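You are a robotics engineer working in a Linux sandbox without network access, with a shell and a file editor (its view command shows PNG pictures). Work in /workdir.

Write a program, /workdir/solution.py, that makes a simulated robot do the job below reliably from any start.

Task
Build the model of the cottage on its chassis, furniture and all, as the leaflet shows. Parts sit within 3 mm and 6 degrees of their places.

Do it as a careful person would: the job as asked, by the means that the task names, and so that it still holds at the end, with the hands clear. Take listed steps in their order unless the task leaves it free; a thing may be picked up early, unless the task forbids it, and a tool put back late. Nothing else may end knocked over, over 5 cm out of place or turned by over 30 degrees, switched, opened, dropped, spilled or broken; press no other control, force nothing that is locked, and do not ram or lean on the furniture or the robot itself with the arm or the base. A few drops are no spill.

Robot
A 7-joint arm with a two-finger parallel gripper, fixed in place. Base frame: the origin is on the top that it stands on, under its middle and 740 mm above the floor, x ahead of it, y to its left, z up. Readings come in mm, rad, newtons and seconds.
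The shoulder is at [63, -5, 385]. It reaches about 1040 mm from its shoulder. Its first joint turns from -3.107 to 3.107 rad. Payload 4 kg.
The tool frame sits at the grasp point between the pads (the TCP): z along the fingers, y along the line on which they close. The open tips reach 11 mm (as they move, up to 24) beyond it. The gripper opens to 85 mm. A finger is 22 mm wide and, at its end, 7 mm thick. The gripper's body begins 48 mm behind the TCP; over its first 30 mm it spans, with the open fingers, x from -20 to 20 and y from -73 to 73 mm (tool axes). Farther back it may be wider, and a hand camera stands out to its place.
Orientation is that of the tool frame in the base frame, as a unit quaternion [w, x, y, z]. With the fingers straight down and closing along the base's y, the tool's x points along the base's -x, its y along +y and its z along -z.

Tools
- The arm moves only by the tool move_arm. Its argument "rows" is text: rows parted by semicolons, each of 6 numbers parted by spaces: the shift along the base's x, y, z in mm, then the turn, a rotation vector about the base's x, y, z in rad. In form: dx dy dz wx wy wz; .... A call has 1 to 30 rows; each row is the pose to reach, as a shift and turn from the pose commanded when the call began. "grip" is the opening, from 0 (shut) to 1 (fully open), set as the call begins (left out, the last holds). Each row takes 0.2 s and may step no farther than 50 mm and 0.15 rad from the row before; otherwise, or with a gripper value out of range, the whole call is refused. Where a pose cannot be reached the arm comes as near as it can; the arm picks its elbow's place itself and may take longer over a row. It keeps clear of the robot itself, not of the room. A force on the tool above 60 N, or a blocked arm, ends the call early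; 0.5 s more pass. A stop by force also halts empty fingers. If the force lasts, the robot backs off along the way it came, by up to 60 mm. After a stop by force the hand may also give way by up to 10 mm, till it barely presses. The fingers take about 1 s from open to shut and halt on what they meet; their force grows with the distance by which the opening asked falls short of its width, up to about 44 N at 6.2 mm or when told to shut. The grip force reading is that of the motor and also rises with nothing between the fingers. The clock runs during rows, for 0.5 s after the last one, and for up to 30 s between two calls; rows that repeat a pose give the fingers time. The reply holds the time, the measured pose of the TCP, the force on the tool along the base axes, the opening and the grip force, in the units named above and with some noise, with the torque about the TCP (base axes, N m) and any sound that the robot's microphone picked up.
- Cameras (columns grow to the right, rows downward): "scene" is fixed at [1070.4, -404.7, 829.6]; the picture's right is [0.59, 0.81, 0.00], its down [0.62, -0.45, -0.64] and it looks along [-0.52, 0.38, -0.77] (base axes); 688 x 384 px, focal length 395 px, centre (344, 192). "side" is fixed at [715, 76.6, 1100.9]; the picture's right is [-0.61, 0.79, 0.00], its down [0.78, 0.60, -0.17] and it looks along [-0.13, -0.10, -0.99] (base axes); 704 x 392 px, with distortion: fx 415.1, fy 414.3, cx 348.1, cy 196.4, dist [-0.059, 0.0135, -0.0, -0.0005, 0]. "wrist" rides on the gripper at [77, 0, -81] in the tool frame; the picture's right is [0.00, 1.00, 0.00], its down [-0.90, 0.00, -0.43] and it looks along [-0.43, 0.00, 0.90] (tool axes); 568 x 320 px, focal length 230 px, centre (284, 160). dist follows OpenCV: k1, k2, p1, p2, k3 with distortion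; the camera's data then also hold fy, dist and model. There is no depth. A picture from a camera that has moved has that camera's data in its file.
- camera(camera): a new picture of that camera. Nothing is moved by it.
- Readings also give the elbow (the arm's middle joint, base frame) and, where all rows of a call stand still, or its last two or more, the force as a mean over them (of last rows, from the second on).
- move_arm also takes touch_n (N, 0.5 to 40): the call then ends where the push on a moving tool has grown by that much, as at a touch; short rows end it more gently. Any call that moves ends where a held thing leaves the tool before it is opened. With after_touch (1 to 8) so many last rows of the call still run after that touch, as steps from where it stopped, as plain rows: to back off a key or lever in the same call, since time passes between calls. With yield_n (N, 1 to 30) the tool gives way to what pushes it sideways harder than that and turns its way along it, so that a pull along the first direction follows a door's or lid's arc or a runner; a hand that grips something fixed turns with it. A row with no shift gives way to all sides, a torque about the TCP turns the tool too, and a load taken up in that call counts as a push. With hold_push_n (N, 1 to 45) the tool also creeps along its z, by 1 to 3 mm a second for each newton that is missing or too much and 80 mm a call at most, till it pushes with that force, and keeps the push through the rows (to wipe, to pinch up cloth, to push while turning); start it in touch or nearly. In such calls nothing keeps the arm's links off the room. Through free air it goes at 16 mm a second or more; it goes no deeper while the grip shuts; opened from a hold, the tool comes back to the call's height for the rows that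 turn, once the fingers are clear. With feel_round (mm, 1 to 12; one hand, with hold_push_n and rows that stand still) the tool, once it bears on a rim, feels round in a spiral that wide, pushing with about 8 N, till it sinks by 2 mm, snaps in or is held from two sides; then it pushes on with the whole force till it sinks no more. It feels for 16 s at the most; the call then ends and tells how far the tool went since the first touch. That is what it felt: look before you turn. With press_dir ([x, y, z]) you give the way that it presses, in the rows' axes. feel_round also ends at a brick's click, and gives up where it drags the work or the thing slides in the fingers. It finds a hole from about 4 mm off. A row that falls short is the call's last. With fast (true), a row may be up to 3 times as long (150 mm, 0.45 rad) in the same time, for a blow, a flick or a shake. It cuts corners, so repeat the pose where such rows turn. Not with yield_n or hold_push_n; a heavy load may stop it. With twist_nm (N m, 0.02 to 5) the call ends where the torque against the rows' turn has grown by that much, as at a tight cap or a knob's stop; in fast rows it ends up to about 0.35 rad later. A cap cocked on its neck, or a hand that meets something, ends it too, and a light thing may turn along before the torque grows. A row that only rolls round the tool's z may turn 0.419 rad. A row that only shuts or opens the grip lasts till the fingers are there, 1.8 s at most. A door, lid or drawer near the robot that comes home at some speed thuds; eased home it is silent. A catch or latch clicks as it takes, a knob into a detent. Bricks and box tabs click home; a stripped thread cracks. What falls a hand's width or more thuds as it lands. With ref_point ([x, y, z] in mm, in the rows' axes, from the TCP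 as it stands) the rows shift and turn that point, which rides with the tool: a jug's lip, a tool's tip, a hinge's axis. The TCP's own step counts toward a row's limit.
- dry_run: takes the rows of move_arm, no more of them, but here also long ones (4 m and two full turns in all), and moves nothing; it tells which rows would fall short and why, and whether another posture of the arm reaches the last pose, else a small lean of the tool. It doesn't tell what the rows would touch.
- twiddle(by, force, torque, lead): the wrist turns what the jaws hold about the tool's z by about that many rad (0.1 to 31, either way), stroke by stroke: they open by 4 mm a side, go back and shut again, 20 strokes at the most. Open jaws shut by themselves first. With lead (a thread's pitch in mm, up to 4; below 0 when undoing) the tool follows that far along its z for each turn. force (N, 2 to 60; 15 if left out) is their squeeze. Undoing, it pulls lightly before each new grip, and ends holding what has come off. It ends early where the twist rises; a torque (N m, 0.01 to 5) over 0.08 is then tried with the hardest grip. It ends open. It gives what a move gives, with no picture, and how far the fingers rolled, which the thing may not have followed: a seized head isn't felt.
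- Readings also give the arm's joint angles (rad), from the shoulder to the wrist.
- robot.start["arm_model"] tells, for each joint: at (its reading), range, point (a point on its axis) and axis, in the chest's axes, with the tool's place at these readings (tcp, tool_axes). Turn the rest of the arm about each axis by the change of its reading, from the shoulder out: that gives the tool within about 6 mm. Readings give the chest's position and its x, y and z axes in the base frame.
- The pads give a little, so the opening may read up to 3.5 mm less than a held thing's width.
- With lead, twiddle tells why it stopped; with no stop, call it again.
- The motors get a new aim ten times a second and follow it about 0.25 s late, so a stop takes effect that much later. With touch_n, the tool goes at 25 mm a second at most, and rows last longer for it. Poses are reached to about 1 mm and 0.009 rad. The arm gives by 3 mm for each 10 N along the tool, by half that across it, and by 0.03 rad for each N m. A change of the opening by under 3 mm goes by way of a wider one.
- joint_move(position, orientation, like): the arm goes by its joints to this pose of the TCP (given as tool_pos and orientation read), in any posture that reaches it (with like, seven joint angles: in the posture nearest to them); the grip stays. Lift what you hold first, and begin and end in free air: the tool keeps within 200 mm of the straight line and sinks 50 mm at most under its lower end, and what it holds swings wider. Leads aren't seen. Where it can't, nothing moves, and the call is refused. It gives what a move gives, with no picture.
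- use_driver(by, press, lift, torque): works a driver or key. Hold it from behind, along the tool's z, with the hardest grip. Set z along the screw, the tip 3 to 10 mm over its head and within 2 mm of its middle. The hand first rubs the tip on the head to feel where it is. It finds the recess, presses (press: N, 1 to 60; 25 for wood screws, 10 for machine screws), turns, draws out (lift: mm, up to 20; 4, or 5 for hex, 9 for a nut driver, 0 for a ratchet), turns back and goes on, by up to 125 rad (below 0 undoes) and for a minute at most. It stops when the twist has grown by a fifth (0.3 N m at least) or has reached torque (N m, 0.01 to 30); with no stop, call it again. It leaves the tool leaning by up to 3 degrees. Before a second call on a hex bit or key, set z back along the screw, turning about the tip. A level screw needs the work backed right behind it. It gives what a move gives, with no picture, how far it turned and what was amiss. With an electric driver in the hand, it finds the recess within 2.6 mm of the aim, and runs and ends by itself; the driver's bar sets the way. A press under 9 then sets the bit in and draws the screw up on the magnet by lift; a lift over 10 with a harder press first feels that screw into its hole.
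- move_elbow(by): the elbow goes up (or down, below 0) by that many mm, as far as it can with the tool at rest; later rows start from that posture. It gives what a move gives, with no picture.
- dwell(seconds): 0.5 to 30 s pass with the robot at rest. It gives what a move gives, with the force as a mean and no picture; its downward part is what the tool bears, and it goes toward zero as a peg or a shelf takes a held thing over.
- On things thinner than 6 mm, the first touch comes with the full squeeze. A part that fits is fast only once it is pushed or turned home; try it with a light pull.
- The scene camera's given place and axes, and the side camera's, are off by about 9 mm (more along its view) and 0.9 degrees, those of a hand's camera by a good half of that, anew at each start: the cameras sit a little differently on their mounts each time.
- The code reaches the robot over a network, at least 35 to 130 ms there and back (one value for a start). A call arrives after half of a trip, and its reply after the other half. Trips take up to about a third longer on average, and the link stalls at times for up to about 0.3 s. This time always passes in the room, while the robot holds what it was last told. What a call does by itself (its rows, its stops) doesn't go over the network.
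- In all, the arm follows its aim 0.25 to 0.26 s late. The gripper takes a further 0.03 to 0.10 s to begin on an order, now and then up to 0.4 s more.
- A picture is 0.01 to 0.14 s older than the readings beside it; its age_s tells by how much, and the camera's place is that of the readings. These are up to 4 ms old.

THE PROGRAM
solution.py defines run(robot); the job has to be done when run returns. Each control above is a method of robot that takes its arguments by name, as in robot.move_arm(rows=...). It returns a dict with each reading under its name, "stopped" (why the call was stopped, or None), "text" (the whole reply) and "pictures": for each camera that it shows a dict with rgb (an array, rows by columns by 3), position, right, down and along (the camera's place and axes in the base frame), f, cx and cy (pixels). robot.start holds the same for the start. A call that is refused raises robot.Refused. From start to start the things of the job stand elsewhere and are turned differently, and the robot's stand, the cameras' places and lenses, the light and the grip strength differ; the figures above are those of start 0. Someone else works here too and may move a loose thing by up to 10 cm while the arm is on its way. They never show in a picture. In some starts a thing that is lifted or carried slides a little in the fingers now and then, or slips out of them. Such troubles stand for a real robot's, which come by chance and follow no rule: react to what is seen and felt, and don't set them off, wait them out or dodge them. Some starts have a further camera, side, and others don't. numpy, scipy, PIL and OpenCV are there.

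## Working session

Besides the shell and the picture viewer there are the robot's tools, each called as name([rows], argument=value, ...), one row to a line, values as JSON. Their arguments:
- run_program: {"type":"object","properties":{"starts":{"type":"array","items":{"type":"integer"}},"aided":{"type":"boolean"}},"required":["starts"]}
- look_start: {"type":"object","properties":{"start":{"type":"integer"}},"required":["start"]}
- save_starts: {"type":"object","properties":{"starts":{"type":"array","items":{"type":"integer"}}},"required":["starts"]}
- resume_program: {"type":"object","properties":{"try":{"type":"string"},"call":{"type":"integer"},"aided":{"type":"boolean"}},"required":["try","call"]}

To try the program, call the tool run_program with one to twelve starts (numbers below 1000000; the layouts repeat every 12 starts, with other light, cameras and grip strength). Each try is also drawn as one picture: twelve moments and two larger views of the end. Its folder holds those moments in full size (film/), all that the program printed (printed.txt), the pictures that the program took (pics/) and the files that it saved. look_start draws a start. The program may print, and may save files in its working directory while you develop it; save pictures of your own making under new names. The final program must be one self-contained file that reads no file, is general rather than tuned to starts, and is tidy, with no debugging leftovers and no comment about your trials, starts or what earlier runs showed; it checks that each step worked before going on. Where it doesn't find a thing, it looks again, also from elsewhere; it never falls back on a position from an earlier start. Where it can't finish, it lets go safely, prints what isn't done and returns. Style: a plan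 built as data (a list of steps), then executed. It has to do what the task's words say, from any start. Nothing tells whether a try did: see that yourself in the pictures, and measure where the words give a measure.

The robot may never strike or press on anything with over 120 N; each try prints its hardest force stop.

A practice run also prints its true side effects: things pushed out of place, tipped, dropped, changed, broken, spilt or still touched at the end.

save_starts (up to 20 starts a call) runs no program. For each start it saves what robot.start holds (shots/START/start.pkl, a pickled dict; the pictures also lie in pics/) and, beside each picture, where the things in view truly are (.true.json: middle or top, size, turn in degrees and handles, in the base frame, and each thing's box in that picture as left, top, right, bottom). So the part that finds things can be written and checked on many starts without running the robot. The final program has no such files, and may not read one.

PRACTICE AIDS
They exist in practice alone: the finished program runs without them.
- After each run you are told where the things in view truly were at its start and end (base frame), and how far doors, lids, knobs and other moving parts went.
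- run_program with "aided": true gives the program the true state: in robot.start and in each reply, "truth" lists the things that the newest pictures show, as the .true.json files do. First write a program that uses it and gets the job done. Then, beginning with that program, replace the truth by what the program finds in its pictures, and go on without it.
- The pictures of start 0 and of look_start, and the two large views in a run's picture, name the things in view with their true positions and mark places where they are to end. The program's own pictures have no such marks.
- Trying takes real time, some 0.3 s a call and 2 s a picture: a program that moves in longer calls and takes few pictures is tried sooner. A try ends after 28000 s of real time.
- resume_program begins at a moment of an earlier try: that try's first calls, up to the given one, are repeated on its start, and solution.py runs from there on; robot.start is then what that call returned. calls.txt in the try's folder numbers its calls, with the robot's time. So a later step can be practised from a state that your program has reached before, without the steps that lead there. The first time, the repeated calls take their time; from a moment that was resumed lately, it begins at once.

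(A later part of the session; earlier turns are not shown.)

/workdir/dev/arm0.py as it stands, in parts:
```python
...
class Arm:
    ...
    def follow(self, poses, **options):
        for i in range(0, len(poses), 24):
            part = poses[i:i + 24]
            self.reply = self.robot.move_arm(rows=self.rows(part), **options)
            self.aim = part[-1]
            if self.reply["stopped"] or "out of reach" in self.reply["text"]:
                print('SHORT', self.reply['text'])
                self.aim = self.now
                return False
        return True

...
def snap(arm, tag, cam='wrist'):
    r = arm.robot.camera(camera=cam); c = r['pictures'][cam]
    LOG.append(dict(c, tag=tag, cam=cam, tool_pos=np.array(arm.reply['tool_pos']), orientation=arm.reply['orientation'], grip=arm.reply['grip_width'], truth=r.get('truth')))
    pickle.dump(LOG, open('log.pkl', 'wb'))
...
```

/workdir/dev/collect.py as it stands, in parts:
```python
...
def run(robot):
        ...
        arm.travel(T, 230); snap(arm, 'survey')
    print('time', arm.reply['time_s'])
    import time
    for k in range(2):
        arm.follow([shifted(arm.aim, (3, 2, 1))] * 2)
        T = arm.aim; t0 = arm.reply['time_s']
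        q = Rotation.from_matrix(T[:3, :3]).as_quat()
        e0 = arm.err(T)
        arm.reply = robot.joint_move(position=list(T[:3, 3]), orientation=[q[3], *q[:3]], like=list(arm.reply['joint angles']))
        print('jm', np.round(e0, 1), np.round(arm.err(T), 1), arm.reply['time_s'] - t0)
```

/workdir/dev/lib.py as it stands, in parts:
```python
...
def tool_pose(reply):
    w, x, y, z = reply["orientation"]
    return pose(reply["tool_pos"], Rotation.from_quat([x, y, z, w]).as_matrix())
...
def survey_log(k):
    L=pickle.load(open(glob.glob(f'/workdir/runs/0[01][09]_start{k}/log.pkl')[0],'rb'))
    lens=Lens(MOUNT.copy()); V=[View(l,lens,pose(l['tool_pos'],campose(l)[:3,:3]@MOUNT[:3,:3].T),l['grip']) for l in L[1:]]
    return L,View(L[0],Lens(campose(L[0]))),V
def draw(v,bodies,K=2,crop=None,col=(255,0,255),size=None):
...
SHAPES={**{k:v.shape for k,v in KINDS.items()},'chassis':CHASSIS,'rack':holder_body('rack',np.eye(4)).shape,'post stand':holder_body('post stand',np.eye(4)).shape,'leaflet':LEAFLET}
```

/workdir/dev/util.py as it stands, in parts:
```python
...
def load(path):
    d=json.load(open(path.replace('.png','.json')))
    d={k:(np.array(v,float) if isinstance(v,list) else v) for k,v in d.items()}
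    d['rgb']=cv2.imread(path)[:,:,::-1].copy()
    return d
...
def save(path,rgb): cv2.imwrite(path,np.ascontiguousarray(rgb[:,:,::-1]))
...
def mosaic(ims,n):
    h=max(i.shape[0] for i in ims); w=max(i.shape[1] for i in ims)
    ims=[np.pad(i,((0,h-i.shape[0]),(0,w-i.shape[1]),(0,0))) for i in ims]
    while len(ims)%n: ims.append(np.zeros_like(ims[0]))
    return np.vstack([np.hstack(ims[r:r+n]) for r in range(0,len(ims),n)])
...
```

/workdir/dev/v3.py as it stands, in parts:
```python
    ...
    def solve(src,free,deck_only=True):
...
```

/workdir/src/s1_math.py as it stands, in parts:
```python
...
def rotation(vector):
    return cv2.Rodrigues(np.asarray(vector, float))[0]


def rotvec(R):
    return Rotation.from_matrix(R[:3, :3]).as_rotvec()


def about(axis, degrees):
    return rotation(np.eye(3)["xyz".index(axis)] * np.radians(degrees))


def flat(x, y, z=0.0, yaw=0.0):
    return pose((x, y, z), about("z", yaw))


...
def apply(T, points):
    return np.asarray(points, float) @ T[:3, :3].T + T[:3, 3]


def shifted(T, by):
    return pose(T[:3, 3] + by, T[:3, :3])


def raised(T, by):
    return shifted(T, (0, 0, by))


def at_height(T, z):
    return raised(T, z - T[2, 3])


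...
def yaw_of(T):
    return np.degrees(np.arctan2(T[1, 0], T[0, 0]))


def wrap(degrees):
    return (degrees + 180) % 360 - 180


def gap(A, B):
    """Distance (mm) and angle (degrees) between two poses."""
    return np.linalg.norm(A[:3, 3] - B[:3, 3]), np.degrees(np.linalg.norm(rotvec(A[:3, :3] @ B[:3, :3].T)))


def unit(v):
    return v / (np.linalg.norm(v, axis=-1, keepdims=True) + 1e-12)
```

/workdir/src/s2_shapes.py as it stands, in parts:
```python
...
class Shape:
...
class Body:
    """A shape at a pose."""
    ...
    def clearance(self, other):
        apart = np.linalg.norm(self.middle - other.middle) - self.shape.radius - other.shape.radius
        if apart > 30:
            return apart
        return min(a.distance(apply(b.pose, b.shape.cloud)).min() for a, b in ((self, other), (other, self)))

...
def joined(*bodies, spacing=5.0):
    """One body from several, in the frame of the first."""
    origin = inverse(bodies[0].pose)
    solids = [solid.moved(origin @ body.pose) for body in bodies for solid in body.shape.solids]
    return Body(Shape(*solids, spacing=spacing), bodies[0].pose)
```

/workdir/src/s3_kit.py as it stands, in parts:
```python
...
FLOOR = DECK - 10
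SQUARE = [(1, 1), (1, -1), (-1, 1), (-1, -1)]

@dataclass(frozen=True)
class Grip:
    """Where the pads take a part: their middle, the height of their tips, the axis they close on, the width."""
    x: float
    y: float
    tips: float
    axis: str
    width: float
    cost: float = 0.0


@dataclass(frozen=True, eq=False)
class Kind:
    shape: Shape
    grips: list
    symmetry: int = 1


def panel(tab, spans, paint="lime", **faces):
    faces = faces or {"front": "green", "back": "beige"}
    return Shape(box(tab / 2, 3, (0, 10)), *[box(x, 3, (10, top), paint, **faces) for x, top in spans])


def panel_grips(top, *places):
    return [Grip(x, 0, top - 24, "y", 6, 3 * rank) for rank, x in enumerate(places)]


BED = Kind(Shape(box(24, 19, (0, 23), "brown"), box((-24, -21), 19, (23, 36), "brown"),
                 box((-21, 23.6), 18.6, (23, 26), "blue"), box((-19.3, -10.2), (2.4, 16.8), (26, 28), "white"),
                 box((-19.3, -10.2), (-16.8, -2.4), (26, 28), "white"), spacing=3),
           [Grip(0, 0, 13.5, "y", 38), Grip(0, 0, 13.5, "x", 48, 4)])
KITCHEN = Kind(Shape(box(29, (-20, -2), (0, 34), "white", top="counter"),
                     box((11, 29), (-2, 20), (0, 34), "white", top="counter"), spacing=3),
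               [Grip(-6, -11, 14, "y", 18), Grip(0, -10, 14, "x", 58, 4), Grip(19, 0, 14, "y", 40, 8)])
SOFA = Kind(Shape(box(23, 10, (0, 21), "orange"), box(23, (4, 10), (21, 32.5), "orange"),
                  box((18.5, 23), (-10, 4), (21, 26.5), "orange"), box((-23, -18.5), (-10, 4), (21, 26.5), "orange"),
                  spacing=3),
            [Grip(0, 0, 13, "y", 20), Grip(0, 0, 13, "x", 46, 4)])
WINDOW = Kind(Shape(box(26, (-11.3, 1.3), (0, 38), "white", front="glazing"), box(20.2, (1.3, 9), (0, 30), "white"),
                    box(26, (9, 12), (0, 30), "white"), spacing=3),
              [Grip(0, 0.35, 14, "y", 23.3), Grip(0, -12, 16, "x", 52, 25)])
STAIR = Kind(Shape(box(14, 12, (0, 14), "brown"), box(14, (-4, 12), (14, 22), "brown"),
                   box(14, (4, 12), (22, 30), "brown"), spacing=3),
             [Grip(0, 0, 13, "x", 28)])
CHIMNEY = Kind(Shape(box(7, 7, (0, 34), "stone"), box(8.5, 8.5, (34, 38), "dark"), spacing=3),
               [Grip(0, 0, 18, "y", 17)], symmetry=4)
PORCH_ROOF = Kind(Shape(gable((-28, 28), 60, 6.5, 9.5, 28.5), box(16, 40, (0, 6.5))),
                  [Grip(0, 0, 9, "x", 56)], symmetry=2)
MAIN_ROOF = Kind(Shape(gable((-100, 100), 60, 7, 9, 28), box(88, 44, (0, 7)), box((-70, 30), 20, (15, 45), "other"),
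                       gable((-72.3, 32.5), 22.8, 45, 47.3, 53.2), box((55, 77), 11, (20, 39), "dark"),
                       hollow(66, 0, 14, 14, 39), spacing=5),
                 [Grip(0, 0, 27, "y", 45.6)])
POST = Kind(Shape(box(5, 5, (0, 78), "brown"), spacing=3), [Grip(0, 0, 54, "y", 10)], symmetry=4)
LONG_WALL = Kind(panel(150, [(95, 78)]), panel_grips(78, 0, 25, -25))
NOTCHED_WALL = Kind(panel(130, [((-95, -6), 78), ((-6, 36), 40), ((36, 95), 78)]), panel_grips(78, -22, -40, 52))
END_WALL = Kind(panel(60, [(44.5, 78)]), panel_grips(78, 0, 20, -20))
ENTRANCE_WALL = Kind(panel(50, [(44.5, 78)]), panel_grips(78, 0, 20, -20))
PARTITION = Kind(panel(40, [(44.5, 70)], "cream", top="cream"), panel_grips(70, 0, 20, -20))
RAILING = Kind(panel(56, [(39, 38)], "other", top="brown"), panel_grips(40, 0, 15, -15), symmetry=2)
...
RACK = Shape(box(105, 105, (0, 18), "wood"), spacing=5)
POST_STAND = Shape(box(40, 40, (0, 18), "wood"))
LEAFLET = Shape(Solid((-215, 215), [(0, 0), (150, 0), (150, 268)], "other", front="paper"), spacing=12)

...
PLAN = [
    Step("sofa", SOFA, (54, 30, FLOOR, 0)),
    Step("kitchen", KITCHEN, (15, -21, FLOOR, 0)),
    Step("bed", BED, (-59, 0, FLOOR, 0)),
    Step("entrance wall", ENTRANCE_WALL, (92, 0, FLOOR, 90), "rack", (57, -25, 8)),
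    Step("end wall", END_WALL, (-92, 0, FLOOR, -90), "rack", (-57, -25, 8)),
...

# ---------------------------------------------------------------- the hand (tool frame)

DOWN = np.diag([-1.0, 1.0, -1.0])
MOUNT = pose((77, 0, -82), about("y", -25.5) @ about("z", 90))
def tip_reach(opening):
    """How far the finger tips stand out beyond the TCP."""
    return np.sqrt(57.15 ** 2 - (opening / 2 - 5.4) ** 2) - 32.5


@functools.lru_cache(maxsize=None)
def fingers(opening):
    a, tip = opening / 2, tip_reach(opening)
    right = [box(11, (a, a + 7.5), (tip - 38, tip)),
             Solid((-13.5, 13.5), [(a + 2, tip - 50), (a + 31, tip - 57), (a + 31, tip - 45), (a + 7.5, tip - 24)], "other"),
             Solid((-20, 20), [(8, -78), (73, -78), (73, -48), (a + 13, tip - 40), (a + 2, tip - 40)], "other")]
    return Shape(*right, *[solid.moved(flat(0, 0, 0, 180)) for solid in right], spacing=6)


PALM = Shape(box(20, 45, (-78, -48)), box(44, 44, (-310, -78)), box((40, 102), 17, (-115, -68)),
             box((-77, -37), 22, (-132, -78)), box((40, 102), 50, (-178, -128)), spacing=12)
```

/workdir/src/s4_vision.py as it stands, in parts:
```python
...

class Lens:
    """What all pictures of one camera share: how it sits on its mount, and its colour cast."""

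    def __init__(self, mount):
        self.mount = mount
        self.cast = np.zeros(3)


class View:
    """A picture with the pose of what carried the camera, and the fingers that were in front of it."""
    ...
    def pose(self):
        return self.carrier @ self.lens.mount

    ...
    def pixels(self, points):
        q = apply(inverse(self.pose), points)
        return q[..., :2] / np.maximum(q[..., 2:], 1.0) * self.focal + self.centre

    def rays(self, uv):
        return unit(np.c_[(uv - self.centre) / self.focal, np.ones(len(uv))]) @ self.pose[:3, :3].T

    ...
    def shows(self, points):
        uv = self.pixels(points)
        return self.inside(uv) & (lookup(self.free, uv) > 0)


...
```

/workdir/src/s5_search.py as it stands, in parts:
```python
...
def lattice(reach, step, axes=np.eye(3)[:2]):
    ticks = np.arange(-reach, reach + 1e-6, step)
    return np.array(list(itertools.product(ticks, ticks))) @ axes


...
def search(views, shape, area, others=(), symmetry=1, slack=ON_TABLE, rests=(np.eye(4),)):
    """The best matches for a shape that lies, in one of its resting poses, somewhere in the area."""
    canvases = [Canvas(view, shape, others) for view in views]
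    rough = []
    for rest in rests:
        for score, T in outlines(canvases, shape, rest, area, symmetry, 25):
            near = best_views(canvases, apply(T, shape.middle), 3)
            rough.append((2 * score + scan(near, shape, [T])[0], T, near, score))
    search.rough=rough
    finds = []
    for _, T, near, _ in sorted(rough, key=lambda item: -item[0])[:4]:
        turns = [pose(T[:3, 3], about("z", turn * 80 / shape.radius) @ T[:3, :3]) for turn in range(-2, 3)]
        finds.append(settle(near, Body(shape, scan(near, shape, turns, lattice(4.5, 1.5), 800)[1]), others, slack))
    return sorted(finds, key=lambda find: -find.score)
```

View /workdir/start0/pics/000_scene.png

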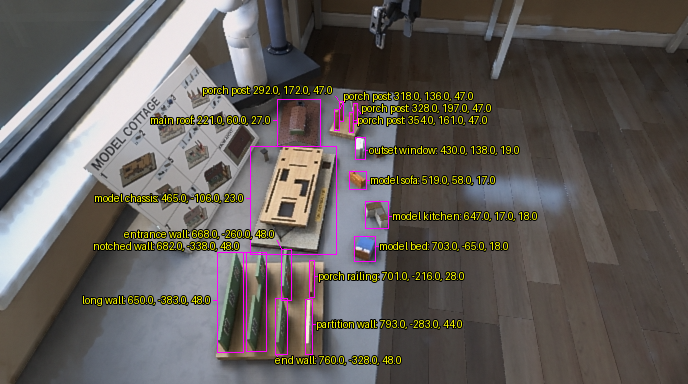

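```bash
cd /workdir; cat > dev/st1.py <<'EOF'
exec(open('/workdir/dev/lib.py').read())
C=pickle.load(open('/workdir/dev/cal12.pkl','rb'))
s=pickle.load(open('/workdir/shots/0/start.pkl','rb')); print(s['arm_model']['range'])
STAND=Shape(box((-110,130),(-130,225),(80,100)),box((-80,-40),(140,180),(100,900)),spacing=8)
ims=[]
for k in (2,6,9):
    L,S,V=survey_log(k); V[0].lens.mount,H=C[k]
    W=sorted(V,key=lambda v:-v.shows(apply(np.eye(4),STAND.points)).sum())[:2]
    for v in W: ims.append(draw(v,[Body(STAND,np.eye(4))],K=1.2)); print(k,v.eye)
save('/tmp/a.png',mosaic(ims,2))
for k in range(12):
    s=pickle.load(open(f'/workdir/shots/{k}/start.pkl','rb')); print(k,s['chest position'],np.round(s['arm_model']['point'][0],1),s['tool_pos'])
EOF
python dev/st1.py; ls /tmp/found*
```

```text
[[-3.05433, 3.05433], [-2.19911, 2.19911], [-3.05433, 3.05433], [0.03491, 2.53073], [-3.05433, 3.05433], [-2.04204, 2.04204], [-3.05433, 3.05433]]
2 [-50.23 406.76 292.7 ]
2 [ 97.3  391.03 315.5 ]
6 [533.52 336.21 294.14]
6 [292.89 230.16 319.  ]
9 [304.13 200.36 302.19]
9 [255.39 -32.44 302.01]
0 [-0.1, -0.1, 384.9] [  60.     0.  -128.3] [393.9, 269.3, 305.6]
1 [-0.1, -0.0, 384.7] [  60.     0.  -128.3] [479.1, -256.7, 358.2]
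2 [-0.1, -0.1, 384.9] [  60.     0.  -128.3] [454.3, -219.7, 353.5]
3 [-0.1, 0.1, 384.7] [  60.     0.  -128.3] [289.2, -329.7, 347.0]
4 [-0.2, 0.0, 385.0] [  60.     0.  -128.3] [-0.1, 543.5, 251.2]
5 [0.0, -0.1, 384.7] [  60.     0.  -128.3] [515.1, 51.2, 288.7]
6 [-0.0, 0.0, 384.8] [  60.     0.  -128.3] [485.2, -331.5, 325.9]
7 [-0.1, -0.1, 384.8] [  60.     0.  -128.3] [235.9, -401.5, 356.8]
8 [-0.1, -0.2, 384.8] [  60.     0.  -128.3] [499.2, -228.2, 263.7]
9 [-0.0, -0.2, 384.7] [  60.     0.  -128.3] [541.4, -82.1, 273.2]
10 [0.1, -0.0, 384.9] [  60.     0.  -128.3] [350.8, -278.3, 315.7]
11 [0.1, 0.0, 384.8] [  60.     0.  -128.3] [572.3, -195.5, 252.9]
/tmp/found0.pkl
/tmp/found1.pkl
/tmp/found10.pkl
/tmp/found11.pkl
/tmp/found2.pkl
/tmp/found3.pkl
/tmp/found4.pkl
/tmp/found5.pkl
/tmp/found6.pkl
/tmp/found7.pkl
/tmp/found8.pkl
/tmp/found9.pkl
```

View /tmp/a.png

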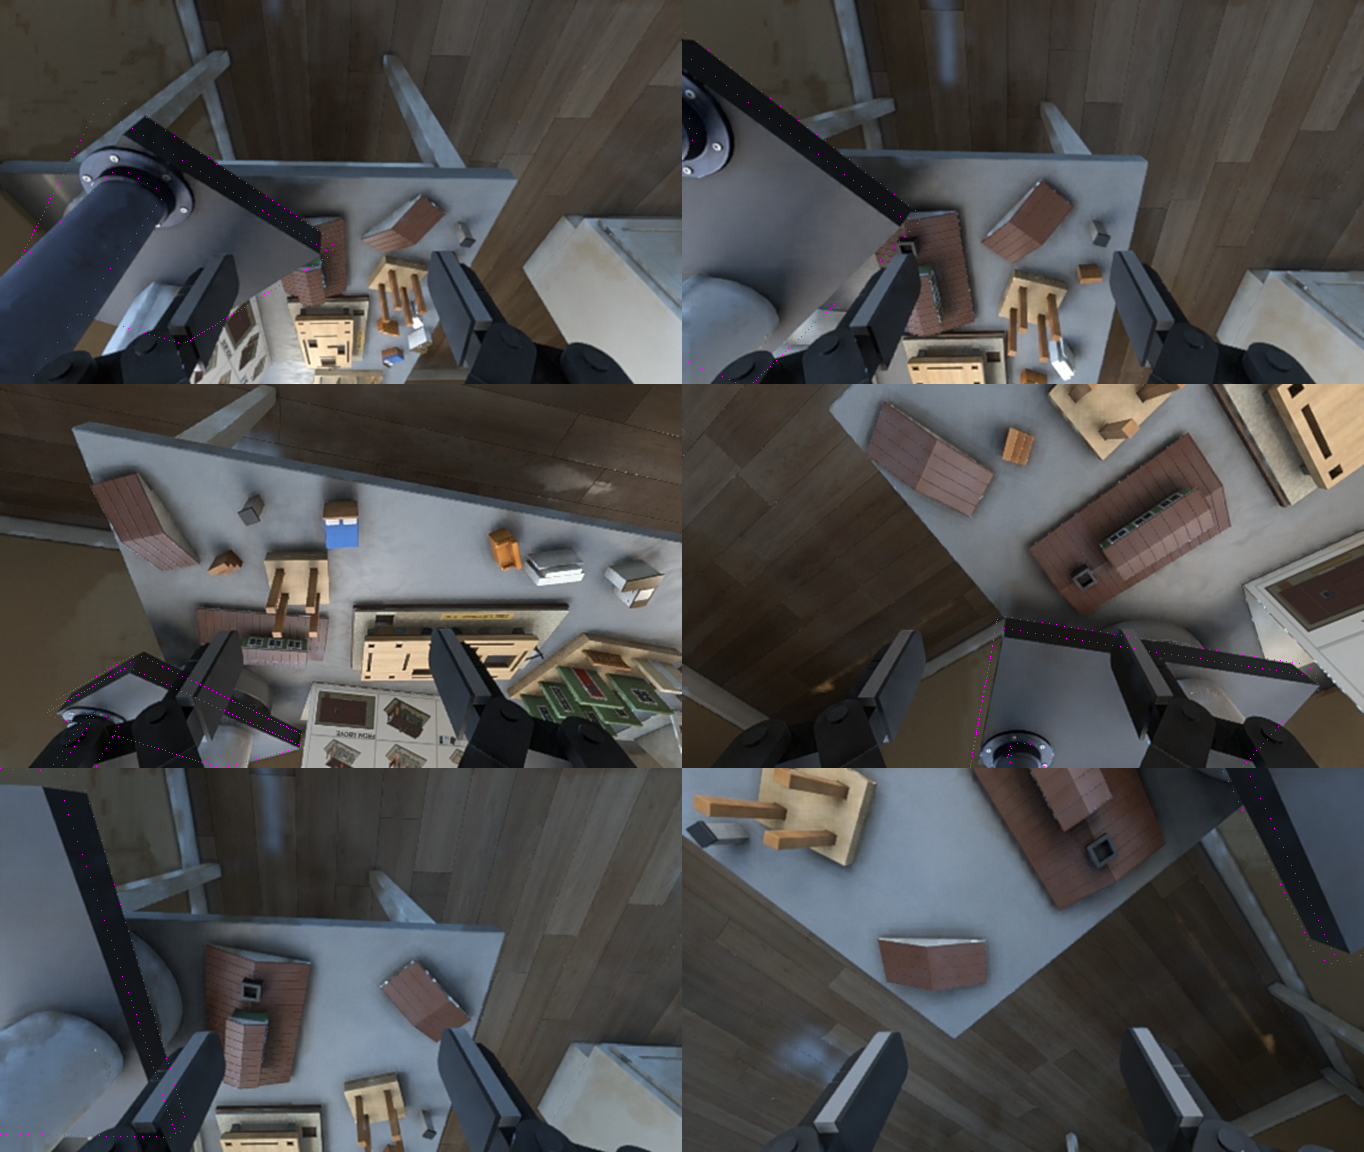

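```bash
cd /workdir; cat > dev/st2.py <<'EOF'
exec(open('/workdir/dev/lib.py').read())
C=pickle.load(open('/workdir/dev/cal12.pkl','rb'))
STAND=Shape(box((-110,130),(-130,225),(80,100)),box((-80,-40),(140,180),(100,900)),spacing=8)
W=[]
for k in (2,6,9):
    L,S,V=survey_log(k); V[0].lens.mount,H=C[k]
    W+=sorted(V,key=lambda v:-v.shows(apply(np.eye(4),STAND.points)).sum())[:2]
def tri(obs):
    A=np.zeros((3,3));b=np.zeros(3)
    for i,(u,v) in obs:
        uv=np.array([[u-682*(i%2),v-384*(i//2)]])/1.2
        d=W[i].rays(uv)[0]; M=np.eye(3)-np.outer(d,d); A+=M; b+=M@W[i].eye
    p=np.linalg.solve(A,b); return p,[np.round(W[i].pixels(p)*1.2+(682*(i%2),384*(i//2))-uv) for i,uv in obs]
print('top ++',tri([(0,(320,255)),(1,(905,226)),(2,(144,676)),(3,(1003,637))]))
print('bot ++',tri([(0,(320,236)),(1,(915,214)),(2,(143,652)),(3,(1003,618))]))
print('top +-',tri([(2,(300,747)),(3,(1318,683))]))
print('top -+',tri([(0,(125,133)),(2,(52,712))]))
print('pole foot',tri([(0,(135,185)),(3,(1018,758))]))
for z in (0,5,10,15):
  for i,pts in ((4,[(182,980),(170,1030),(150,938)]),(3,[(1150,620),(1200,640)])):
    for u,v in pts:
        d=W[i].rays(np.array([[u-682*(i%2),v-384*(i//2)]])/1.2)[0]; p=W[i].eye+d*(z-W[i].eye[2])/d[2]; print(z,p,np.hypot(*p[:2]).round())
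EOF
python dev/st2.py
```

```text
top ++ (array([123.39, 210.98,  98.39]), [array([-1.,  1.]), array([-4.,  4.]), array([-8., -4.]), array([ 6., -3.])])
bot ++ (array([122.72, 216.22,  71.77]), [array([ 3., -0.]), array([-2., -2.]), array([-0.,  1.]), array([ 2., -0.])])
top +- (array([ 122.66, -129.05,   99.95]), [array([0., 0.]), array([-1., -0.])])
top -+ (array([-87.68, 221.65, 102.8 ]), [array([ 1., -1.]), array([0., 1.])])
pole foot (array([-63.77, 168.62, 101.49]), [array([-2.,  1.]), array([-1., -2.])])
0 [115.43  22.04   0.  ] 118.0
0 [ 83.19 -57.8    0.  ] 101.0
0 [89.76 77.03  0.  ] 118.0
0 [108.01  13.69   0.  ] 109.0
0 [ 88.75 -70.99   0.  ] 114.0
5 [118.55  24.99   5.  ] 121.0
5 [ 86.85 -53.53   5.  ] 102.0
5 [93.31 79.07  5.  ] 122.0
5 [110.91  17.09   5.  ] 112.0
5 [ 91.95 -66.27   5.  ] 113.0
10 [121.67  27.94  10.  ] 125.0
10 [ 90.5  -49.26  10.  ] 103.0
10 [96.86 81.11 10.  ] 126.0
10 [113.81  20.48  10.  ] 116.0
10 [ 95.15 -61.55  10.  ] 113.0
15 [124.8   30.89  15.  ] 129.0
15 [ 94.16 -44.98  15.  ] 104.0
15 [100.4   83.15  15.  ] 130.0
15 [116.71  23.87  15.  ] 119.0
15 [ 98.35 -56.83  15.  ] 114.0
```

```bash
cd /workdir; python - <<'EOF'
import re
p='src/s3_kit.py'; s=open(p).read()
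s=s.replace('''LEAFLET = Shape(''','''ROBOT_STAND = Shape(box((-125, 124), (-130, 220), (72, 101)), box(80, 80, (0, 72)), box((-95, -25), (130, 200), (101, 900)),
                    box((5, 115), 55, (101, 330)), spacing=12)
LEAFLET = Shape(''')
open(p,'w').write(s)
p='src/s5_search.py'; s=open(p).read()
s=s.replace("    search.rough=rough\n","").replace("T, near, score))","T, near))").replace("for _, T, near, _ in sorted(rough","for _, T, near in sorted(rough")
open(p,'w').write(s)
EOF
cat > src/s6_arm.py <<'EOF'

# ---------------------------------------------------------------- the arm

FULL_OPENING = 85.0


def line(A, B, step=40.0):
    """Poses along the straight way from A to B, without A."""
    mm, degrees = gap(A, B)
    count = int(np.ceil(max(mm / step, degrees / 7.5, 1)))
    turn = rotvec(B[:3, :3] @ A[:3, :3].T)
    return [pose(A[:3, 3] + (B[:3, 3] - A[:3, 3]) * t, rotation(turn * t) @ A[:3, :3])
            for t in np.arange(1, count + 1) / count]


def through(*poses, step=40.0):
    return [T for A, B in zip(poses, poses[1:]) if max(gap(A, B)) > 1e-3 for T in line(A, B, step)]


class Arm:
    """The arm with its hand and camera; aim is the pose last commanded."""

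    def __init__(self, robot):
        self.robot, self.reply = robot, robot.start
        self.aim, self.exact = self.now, False
        self.lens = Lens(MOUNT)
        model = robot.start["arm_model"]
        joints = np.array(model["point"]) + robot.start["chest position"]
        self.shoulder = np.r_[joints[0, :2], joints[1, 2]]
        self.hand = np.linalg.norm(np.subtract(model["tcp"], model["point"][5]))
        self.upper, self.fore = [np.linalg.norm(joints[i + 2] - joints[i]) for i in (1, 3)]

    @property
    def now(self):
        w, x, y, z = self.reply["orientation"]
        return pose(self.reply["tool_pos"], Rotation.from_quat([x, y, z, w]).as_matrix())

    @property
    def opening(self):
        return float(self.reply["grip_width"])

    def polar(self, T):
        """A tool pose as the wrist's bearing and radius, the TCP's height, the lean (two angles) and the roll."""
        wrist = T[:3, 3] - self.hand * T[:3, 2] - self.shoulder
        bearing = np.degrees(np.arctan2(wrist[1], wrist[0]))
        R = about("z", -bearing) @ T[:3, :3]
        lean = unit(np.cross([0, 0, -1], R[:, 2])) * np.arccos(np.clip(-R[2, 2], -1, 1))
        roll = wrap(180 + yaw_of(rotation(-lean) @ R @ DOWN))
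        return np.array([bearing, np.hypot(*wrist[:2]), T[2, 3], lean[0], lean[1], roll])

    def unpolar(self, values):
        bearing, radius, height, lean_x, lean_y, roll = values
        R = about("z", bearing) @ rotation([lean_x, lean_y, 0]) @ about("z", roll - 180) @ DOWN
        return at_height(pose(self.shoulder + about("z", bearing)[:, 0] * radius + self.hand * R[:, 2], R), height)

    def reaches(self, T):
        """Whether the stretch of the arm, the bend of the wrist and the last joint stay inside their ranges."""
        wrist = T[:3, 3] - self.hand * T[:3, 2] - self.shoulder
        stretch, radius = np.linalg.norm(wrist), np.hypot(*wrist[:2])
        if not 258 < stretch < 722:
            return False
        rise = np.arctan2(wrist[2], radius) - np.arccos((self.fore ** 2 + stretch ** 2 - self.upper ** 2)
                                                        / (2 * self.fore * stretch))
        forearm = np.r_[np.cos(rise) * wrist[:2] / radius, np.sin(rise)]
        bend = np.degrees(np.arccos(np.clip(forearm @ T[:3, 2], -1, 1)))
        return bend < 110 and abs(self.polar(T)[5]) < 162

    def swing(self, A, B):
        """Poses on the way from A to B that goes round the shoulder and keeps the last joint in range."""
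        a, b = self.polar(A), self.polar(B)
        fine = [self.unpolar(a + (b - a) * t) for t in np.linspace(0, 1, 11)]
        mm, degrees = np.max([gap(P, Q) for P, Q in zip(fine, fine[1:])], axis=0) * 10
        count = int(np.ceil(max(mm / 40, degrees / 7.5, 1)))
        return [self.unpolar(a + (b - a) * t) for t in np.arange(1, count + 1) / count]

    def rows(self, poses):
        steps = [np.r_[T[:3, 3] - self.aim[:3, 3], rotvec(T[:3, :3] @ self.aim[:3, :3].T)] for T in poses]
        return ";".join(" ".join(f"{value:.5f}" for value in step) for step in steps)

    def follow(self, poses, opening=None, **options):
        """Move through the poses; False if the arm stopped early or fell short."""
        if opening is not None:
            options["grip"] = float(np.clip(opening / FULL_OPENING, 0, 1))
        for first in range(0, len(poses), 28):
            batch = poses[first:first + 28]
            self.reply = self.robot.move_arm(rows=self.rows(batch), **options)
            short = self.reply["stopped"] or "out of reach" in self.reply["text"]
            if short or "hold_push_n" in options or "yield_n" in options:
                self.aim, self.exact = self.now, False
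                return not short
            self.aim = batch[-1]
        return True

    def go(self, *poses, step=40.0, **options):
        """Move along straight lines and come to rest."""
        return self.follow(through(self.aim, *poses, step=step) + [poses[-1]] * 2, **options)

    def set_fingers(self, opening):
        self.follow([self.aim], opening=opening)

    def settle(self):
        """In free air, tie the commanded pose to the aim again after a move that ended by feel."""
        if not self.exact:
            x, y, z, w = Rotation.from_matrix(self.aim[:3, :3]).as_quat().tolist()
            self.reply = self.robot.joint_move(position=self.aim[:3, 3].tolist(), orientation=[w, x, y, z],
                                               like=list(self.reply["joint angles"]))
            self.exact = True

    def look(self):
        picture = self.robot.camera(camera="wrist")["pictures"]["wrist"]
        return View(picture, self.lens, pose(self.reply["tool_pos"], camera_pose(picture)[:3, :3] @ MOUNT[:3, :3].T),
                    self.opening)
EOF
python - <<'EOF'
p='/workdir/src/s4_vision.py'; s=open(p).read()
s=s.replace('''class Lens:
''','''def camera_pose(picture):
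    axes = np.array([picture["right"], picture["down"], picture["along"]], float).T
    return pose(picture["position"], Rotation.from_matrix(axes).as_matrix())


class Lens:
''',1)
open(p,'w').write(s)
EOF
cat > dev/g1.py <<'EOF'
exec(open('/workdir/dev/lib.py').read())
class R: start=pickle.load(open('/workdir/shots/0/start.pkl','rb'))
arm=Arm(R); print(arm.upper,arm.fore,arm.hand)
Q=pickle.load(open('/workdir/dev/poses12.pkl','rb')); print(Q[0].keys(), Q[1].keys())
def grasp(g,turn,lean):
    R=about('z',turn+90*(g.axis=='x'))@about('y',lean)@DOWN
    tip=np.array([g.x,g.y,g.tips+11*abs(np.sin(np.radians(lean)))])+8*R[:,2]*(1,1,0)
    return pose(tip-R[:,2]*tip_reach(g.width),R)
for k in range(12):
    F=pickle.load(open(f'/tmp/found{k}.pkl','rb')); F.update(Q[k]); H=F['chassis']; s=f'{k}: H r={np.hypot(H[0,3]-60,H[1,3]):.0f}'
    for st in PLAN:
        src=F[st.holder]@flat(*st.slot) if st.holder else F[st.name]; dst=H@flat(*st.place); best=None
        for lean in (0,5,10,15,20,25,30,35,40,45,50,55,60,65):
            for gi,g in enumerate(st.kind.grips):
                for turn in range(0,360,180 if st.kind.symmetry<4 else 90):
                    for sg in (1,-1):
                        G=grasp(g,turn,sg*lean)
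                        if best is None and arm.reaches(src@G) and arm.reaches(raised(src@G,60)): best=(lean,gi,any(arm.reaches(dst@flat(0,0,0,a)@G) for a in range(0,360,360//st.kind.symmetry)))
        if best is None or best[0]>0 or not best[2]: s+=f' | {st.name} {np.hypot(src[0,3]-60,src[1,3]):.0f} {best}'
    print(s)
EOF
python dev/g1.py
```

```text
420.82335961778546 314.42439472789 309.5001453957655
dict_keys(['chassis', 'rack', 'window', 'bed', 'kitchen', 'sofa', 'main roof', 'post stand']) dict_keys(['chassis', 'rack', 'window', 'bed', 'kitchen', 'sofa', 'main roof', 'post stand'])
0: H r=428 | end wall 773 (10, 0, True) | partition 786 (10, 1, True) | main roof 172 (25, 0, True) | chimney 249 (5, 0, True)
1: H r=419 | bed 806 (20, 1, True) | end wall 762 (5, 1, True) | partition 780 (10, 1, True) | long wall 682 (0, 0, False) | main roof 160 (35, 0, True) | steps 255 (5, 0, True)
2: H r=392 | end wall 812 (15, 1, True) | partition 836 (25, 0, True) | railing 738 (5, 0, True) | post 1 356 (0, 0, False) | main roof 174 (30, 0, True)
3: H r=409 | end wall 745 (5, 0, True) | partition 765 (10, 0, True) | main roof 173 (40, 0, True)
4: H r=418 | post 1 742 (10, 0, True) | post 2 770 (15, 0, True) | post 4 738 (5, 0, True) | porch roof 860 None | main roof 725 (5, 0, True)
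5: H r=423 | sofa 885 (60, 1, True) | long wall 243 (5, 0, True) | post 3 739 (5, 0, True) | porch roof 787 None | steps 833 (30, 0, True)
6: H r=429 | end wall 761 (5, 1, True) | partition 779 (10, 1, True) | long wall 679 (0, 0, False) | main roof 181 (25, 0, True)
7: H r=438 | end wall 798 (15, 0, True) | partition 806 (15, 1, True) | long wall 738 (0, 1, False) | main roof 146 (40, 0, True)
8: H r=440 | end wall 814 (20, 0, True) | partition 838 (25, 0, True) | long wall 722 (0, 1, False) | railing 738 (5, 0, True) | main roof 176 (25, 0, True)
9: H r=410 | sofa 557 (0, 0, False) | kitchen 801 (20, 1, True) | end wall 784 (10, 1, True) | partition 793 (10, 1, True) | long wall 721 (0, 1, False) | post 1 330 (0, 0, False) | main roof 145 (40, 0, True)
10: H r=390 | bed 847 (30, 1, True) | end wall 750 (5, 1, True) | partition 775 (10, 1, True) | post 1 426 (0, 0, False) | main roof 167 (25, 0, True)
11: H r=435 | end wall 765 (10, 0, True) | partition 794 (15, 1, True) | window 249 (5, 1, True) | main roof 185 (30, 0, True)
```

```bash
cd /workdir; python - <<'EOF'
p='src/s3_kit.py'; s=open(p).read()
old=s[s.index('@dataclass(frozen=True)\nclass Step:'):s.index('# ---------------------------------------------------------------- the hand')]
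new='''@dataclass(frozen=True)
class Step:
    """One part: its place on the chassis (x, y, z, yaw), how deep it goes in there, how far aside it comes down,
    and the holder that it waits in (if any) with its place there."""
    name: str
    kind: Kind
    place: tuple
    depth: float = 10.0
    aside: tuple = (0, 0, 0)
    holder: str = ""
    slot: tuple = (0, 0)


PLAN = [
    Step("sofa", SOFA, (54, 30, FLOOR, 0)),
    Step("kitchen", KITCHEN, (15, -21, FLOOR, 0)),
    Step("bed", BED, (-59, 0, FLOOR, 0)),
    Step("entrance wall", ENTRANCE_WALL, (92, 0, FLOOR, 90), holder="rack", slot=(57, -25, 8)),
    Step("end wall", END_WALL, (-92, 0, FLOOR, -90), holder="rack", slot=(-57, -25, 8)),
    Step("partition", PARTITION, (-24, 0, FLOOR, 90), holder="rack", slot=(-57, -80, 8)),
    Step("notched wall", NOTCHED_WALL, (0, -48, FLOOR, 0), aside=(0, -4, 0), holder="rack", slot=(0, 30, 8)),
    Step("long wall", LONG_WALL, (0, 48, FLOOR, 180), aside=(0, 4, 0), holder="rack", slot=(0, 85, 8)),
    Step("railing", RAILING, (152, 0, FLOOR, 90), holder="rack", slot=(57, -80, 8)),
    *[Step(f"post {n + 1}", POST, (131 + 21 * i, 46 * j, FLOOR, 0), aside=(0, 2 * j, 0), holder="post stand",
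           slot=(22 * i, 22 * j, 8)) for n, (i, j) in enumerate(SQUARE)],
    Step("window", WINDOW, (15, -53.15, FLOOR + 40, 0), depth=38),
    Step("porch roof", PORCH_ROOF, (131, 0, FLOOR + 71.5, 0), depth=6.5),
    Step("main roof", MAIN_ROOF, (0, 0, FLOOR + 71, 0), depth=7),
    Step("steps", STAIR, (131, -71.3, 6, 0), aside=(0, -3, 0)),
    Step("chimney", CHIMNEY, (66, 0, FLOOR + 100, 0)),
]


'''
s=s.replace(old,new)
s=s.replace('''PALM = Shape(box(20, 45, (-78, -48)), box(44, 44, (-310, -78)), box((40, 102), 17, (-115, -68)),
             box((-77, -37), 22, (-132, -78)), box((40, 102), 50, (-178, -128)), spacing=12)
''','''@functools.lru_cache(maxsize=None)
def hand(opening):
    return Shape(*fingers(opening).solids, box(20, 45, (-78, -48)), box(44, 44, (-310, -78)),
                 box((40, 102), 17, (-115, -68)), box((-77, -37), 22, (-132, -78)), box((40, 102), 50, (-178, -128)),
                 spacing=9)
''')
open(p,'w').write(s)
EOF
cat > src/s7_site.py <<'EOF'

# ---------------------------------------------------------------- what stands on the table, and ways to take it

@dataclass(eq=False)
class Thing:
    """Something on the table, with the parts that stand in it (by name, as bodies in its frame)."""
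    shape: Shape
    pose: np.ndarray
    riders: dict = field(default_factory=dict)

    def rider(self, name):
        return Body(self.riders[name].shape, self.pose @ self.riders[name].pose)

    def pieces(self, without=None):
        return [Body(self.shape, self.pose)] + [self.rider(name) for name in self.riders if name != without]

    def whole(self):
        return joined(*self.pieces()) if self.riders else Body(self.shape, self.pose)


def room(movers, bodies):
    """The least clearance between any of the moving bodies and the table or any other body."""
    lowest = min(apply(mover.pose, mover.shape.corners)[:, 2].min() for mover in movers)
    return min([lowest] + [mover.clearance(body) for mover in movers for body in bodies])


@dataclass(eq=False)
class Hold:
    """A way to hold a part: the tool's pose in the part's frame, and the width between the pads."""
    tool: np.ndarray
    width: float
    cost: float

    @property
    def wide(self):
        return int(min(self.width + 16, FULL_OPENING))

    @property
    def loose(self):
        return int(self.width + 6)


def holds(kind):
    """The holds on a part with the tool upright or leaning round the line on which the pads close."""
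    for grip, turn, lean in itertools.product(kind.grips, range(0, 360, 90 if kind.symmetry == 4 else 180),
                                              range(-60, 61, 5)):
        R = about("z", turn + 90 * (grip.axis == "x")) @ about("y", lean) @ DOWN
        tips = np.array([grip.x, grip.y, grip.tips + 11 * abs(np.sin(np.radians(lean)))]) + 8 * R[:, 2] * (1, 1, 0)
        yield Hold(pose(tips - R[:, 2] * tip_reach(grip.width), R), grip.width, grip.cost + 0.4 * abs(lean))


def backed(T, by):
    return shifted(T, -by * T[:3, 2])


HOVER = 70.0


@dataclass(eq=False)
class Carry:
    """How a part gets from where it lies to a goal: the hold, the shift that frees it for the lift, its end pose."""
    hold: Hold
    dodge: np.ndarray
    goal: np.ndarray
    cost: float


def way_out(arm, part, hold, bodies):
    """The shortest level shift after which the held part can be lifted straight up, or None."""
    for dodge in sorted(lattice(45, 15), key=np.linalg.norm):
        poses = [shifted(raised(part.pose, rise), dodge) for rise in (14, 40, 70, 100, 150)]
        if all(arm.reaches(T @ hold.tool) for T in poses) and all(
                room([Body(part.shape, T), Body(hand(int(hold.width)), T @ hold.tool)], bodies) > 3 for T in poses):
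            return dodge
    return None


def plan_carry(arm, kind, part, goals, around_part, around_goal):
    """The cheapest way to bring a part to one of the goal poses with the hand in reach and clear, or None."""
    best = None
    for hold in sorted(holds(kind), key=lambda hold: hold.cost):
        if best and hold.cost >= best.cost:
            break
        grasp = part.pose @ hold.tool
        if not (arm.reaches(grasp) and arm.reaches(backed(grasp, HOVER))):
            continue
        ends = [goal for goal in goals if all(arm.reaches(raised(goal @ hold.tool, rise)) for rise in (0, 60, 120))]
        spare = min(room([Body(hand(hold.wide), backed(grasp, by))], [part, *around_part])
                    for by in (0, 25, HOVER)) if ends else 0
        for goal in ends if spare > 2 else ():
            release = goal @ hold.tool
            least = min(spare, *[room([Body(hand(hold.loose), raised(release, rise))], around_goal) for rise in (0, 25, 60)])
            rolls = [arm.polar(T)[5] for T in (arm.aim, grasp, release)]
            cost = hold.cost + 3 * max(6 - least, 0) + 0.004 * np.abs(np.diff(rolls)).sum()
            if least > 1.5 and (best is None or cost < best.cost):
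                dodge = way_out(arm, part, hold, around_part)
                best = best if dodge is None else Carry(hold, dodge, goal, cost)
    return best


def twins(kind, T):
    """The poses in which a part looks as it does in this one."""
    return [T @ flat(0, 0, 0, yaw) for yaw in range(0, 360, 360 // kind.symmetry)]
EOF
cat > dev/g2.py <<'EOF'
exec(open('/workdir/dev/lib.py').read())
class R: start=pickle.load(open('/workdir/shots/0/start.pkl','rb'))
arm=Arm(R)
Q=pickle.load(open('/workdir/dev/poses12.pkl','rb'))
for k in range(12):
    F=pickle.load(open(f'/tmp/found{k}.pkl','rb')); F.update(Q[k]); H=F['chassis']; s=f'{k}:'; Q[k]=F; t=time.time()
    things={n:Thing({'rack':RACK,'post stand':POST_STAND}.get(n,SHAPES[n]),T) for n,T in F.items()}
    things['robot']=Thing(ROBOT_STAND,np.eye(4)); things['leaflet']=Thing(LEAFLET,H@flat(15,150))
    for st in PLAN:
        if st.holder: things[st.holder].riders[st.name]=Body(st.kind.shape,flat(*st.slot))
    for st in PLAN:
        if st.holder: part=things[st.holder].rider(st.name); del things[st.holder].riders[st.name]
        else: part=things.pop(st.name).whole()
        B=[b for n,t_ in things.items() for b in t_.pieces() if n!='leaflet']
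        c=plan_carry(arm,st.kind,part,twins(st.kind,H@flat(*st.place)),B,B)
        if c is None: s+=f' | {st.name} NONE r={np.hypot(part.pose[0,3]-60,part.pose[1,3]):.0f} az={wrap(yaw_of(part.pose)-np.degrees(np.arctan2(part.pose[1,3],part.pose[0,3]-60))):.0f}'
        else:
            lean=np.degrees(np.arccos(-c.hold.tool[2,2]))
            if lean>1 or c.cost>14 or c.dodge.any(): s+=f' | {st.name} l{lean:.0f} w{c.hold.width} c{c.cost:.0f} {c.dodge[:2] if c.dodge.any() else ""}'
        things['chassis'].riders[st.name]=Body(st.kind.shape,flat(*st.place))
    print(s,round(time.time()-t))
pickle.dump(Q,open('/workdir/dev/all12.pkl','wb'))
EOF
python dev/g2.py
```

```text
0: | end wall l10 w6 c5 [-15.   0.] | partition l15 w6 c7  | railing NONE r=676 az=162 | post 3 l5 w10 c12  | post 4 l5 w10 c12  | main roof l25 w45.6 c10 [30. 15.] | steps l15 w28 c14  | chimney l30 w17 c12  13
1: | bed l20 w48 c20  | end wall l10 w6 c5 [-15.   0.] | partition l15 w6 c7  | long wall l5 w6 c3 [-15.   0.] | railing NONE r=674 az=156 | post 3 l5 w10 c12  | post 4 l5 w10 c12  | main roof NONE r=160 az=100 | steps l15 w28 c14  | chimney l5 w17 c2  13
2: | entrance wall l0 w6 c1 [-15.   0.] | end wall l20 w6 c8 [-15.   0.] | partition l25 w6 c11 [-15.   0.] | long wall l5 w6 c3  | railing NONE r=738 az=148 | post 1 l5 w10 c2  | post 3 NONE r=359 az=-97 | post 4 l5 w10 c12  | main roof NONE r=174 az=104 | steps l15 w28 c15  13
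3: | end wall l5 w6 c2 [-15.  15.] | partition l10 w6 c5 [ 0. 15.] | railing NONE r=662 az=153 | post 3 l5 w10 c12  | post 4 l5 w10 c12  | main roof l35 w45.6 c14 [  0. -15.] | steps l15 w28 c15  | chimney l5 w17 c2  13
4: | long wall l5 w6 c3  | railing NONE r=427 az=79 | post 1 l5 w10 c2 [-15. -15.] | post 2 l15 w10 c6 [  0. -15.] | post 3 l5 w10 c12  | post 4 l5 w10 c12 [-15. -15.] | porch roof NONE r=860 az=149 | main roof l5 w45.6 c3  | steps l15 w28 c14  14
5: | sofa NONE r=885 az=50 | long wall l5 w6 c3  | railing NONE r=381 az=100 | post 3 l5 w10 c13 [  0. -15.] | post 4 l5 w10 c12 [-15.   0.] | porch roof NONE r=787 az=27 | main roof l0 w45.6 c1 [  0. -15.] | steps l30 w28 c20  12
6: | end wall l10 w6 c4 [-15.   0.] | partition l15 w6 c7  | long wall NONE r=679 az=170 | railing NONE r=674 az=155 | post 3 l5 w10 c12  | post 4 l5 w10 c12  | main roof NONE r=181 az=109 | steps l10 w28 c19  13
7: | end wall l15 w6 c7 [ 0. 15.] | partition l20 w6 c9  | long wall NONE r=738 az=-178 | railing NONE r=694 az=169 | post 3 l5 w10 c12  | post 4 l5 w10 c12  | main roof NONE r=146 az=100 | steps l15 w28 c15  12
8: | entrance wall l0 w6 c1 [ 0. 15.] | end wall l20 w6 c8 [ 0. 15.] | partition l25 w6 c11 [ 0. 15.] | long wall l5 w6 c3  | railing NONE r=738 az=149 | post 3 l5 w10 c12  | post 4 l5 w10 c12  | main roof l25 w45.6 c11  | steps NONE r=393 az=-15 15
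9: | kitchen l20 w58 c18  | end wall l15 w6 c7  | partition l15 w6 c7 [-15.   0.] | long wall NONE r=721 az=-179 | railing NONE r=681 az=167 | post 1 l5 w10 c2  | post 3 l5 w10 c12  | post 4 l5 w10 c12  | main roof NONE r=145 az=94 | steps l15 w28 c14  12
10: | bed l30 w48 c24  | end wall l10 w6 c4  | partition l15 w6 c7  | railing NONE r=678 az=147 | post 1 l5 w10 c2  | post 3 NONE r=423 az=-89 | post 4 l5 w10 c12  | main roof l25 w45.6 c10  | steps l15 w28 c14  14
11: | end wall l10 w6 c4 [ 0. 15.] | partition l20 w6 c9  | railing NONE r=701 az=142 | post 3 l5 w10 c12  | post 4 l5 w10 c12  | window l15 w23.3 c7  | main roof l30 w45.6 c12  | steps l15 w28 c14  13
```

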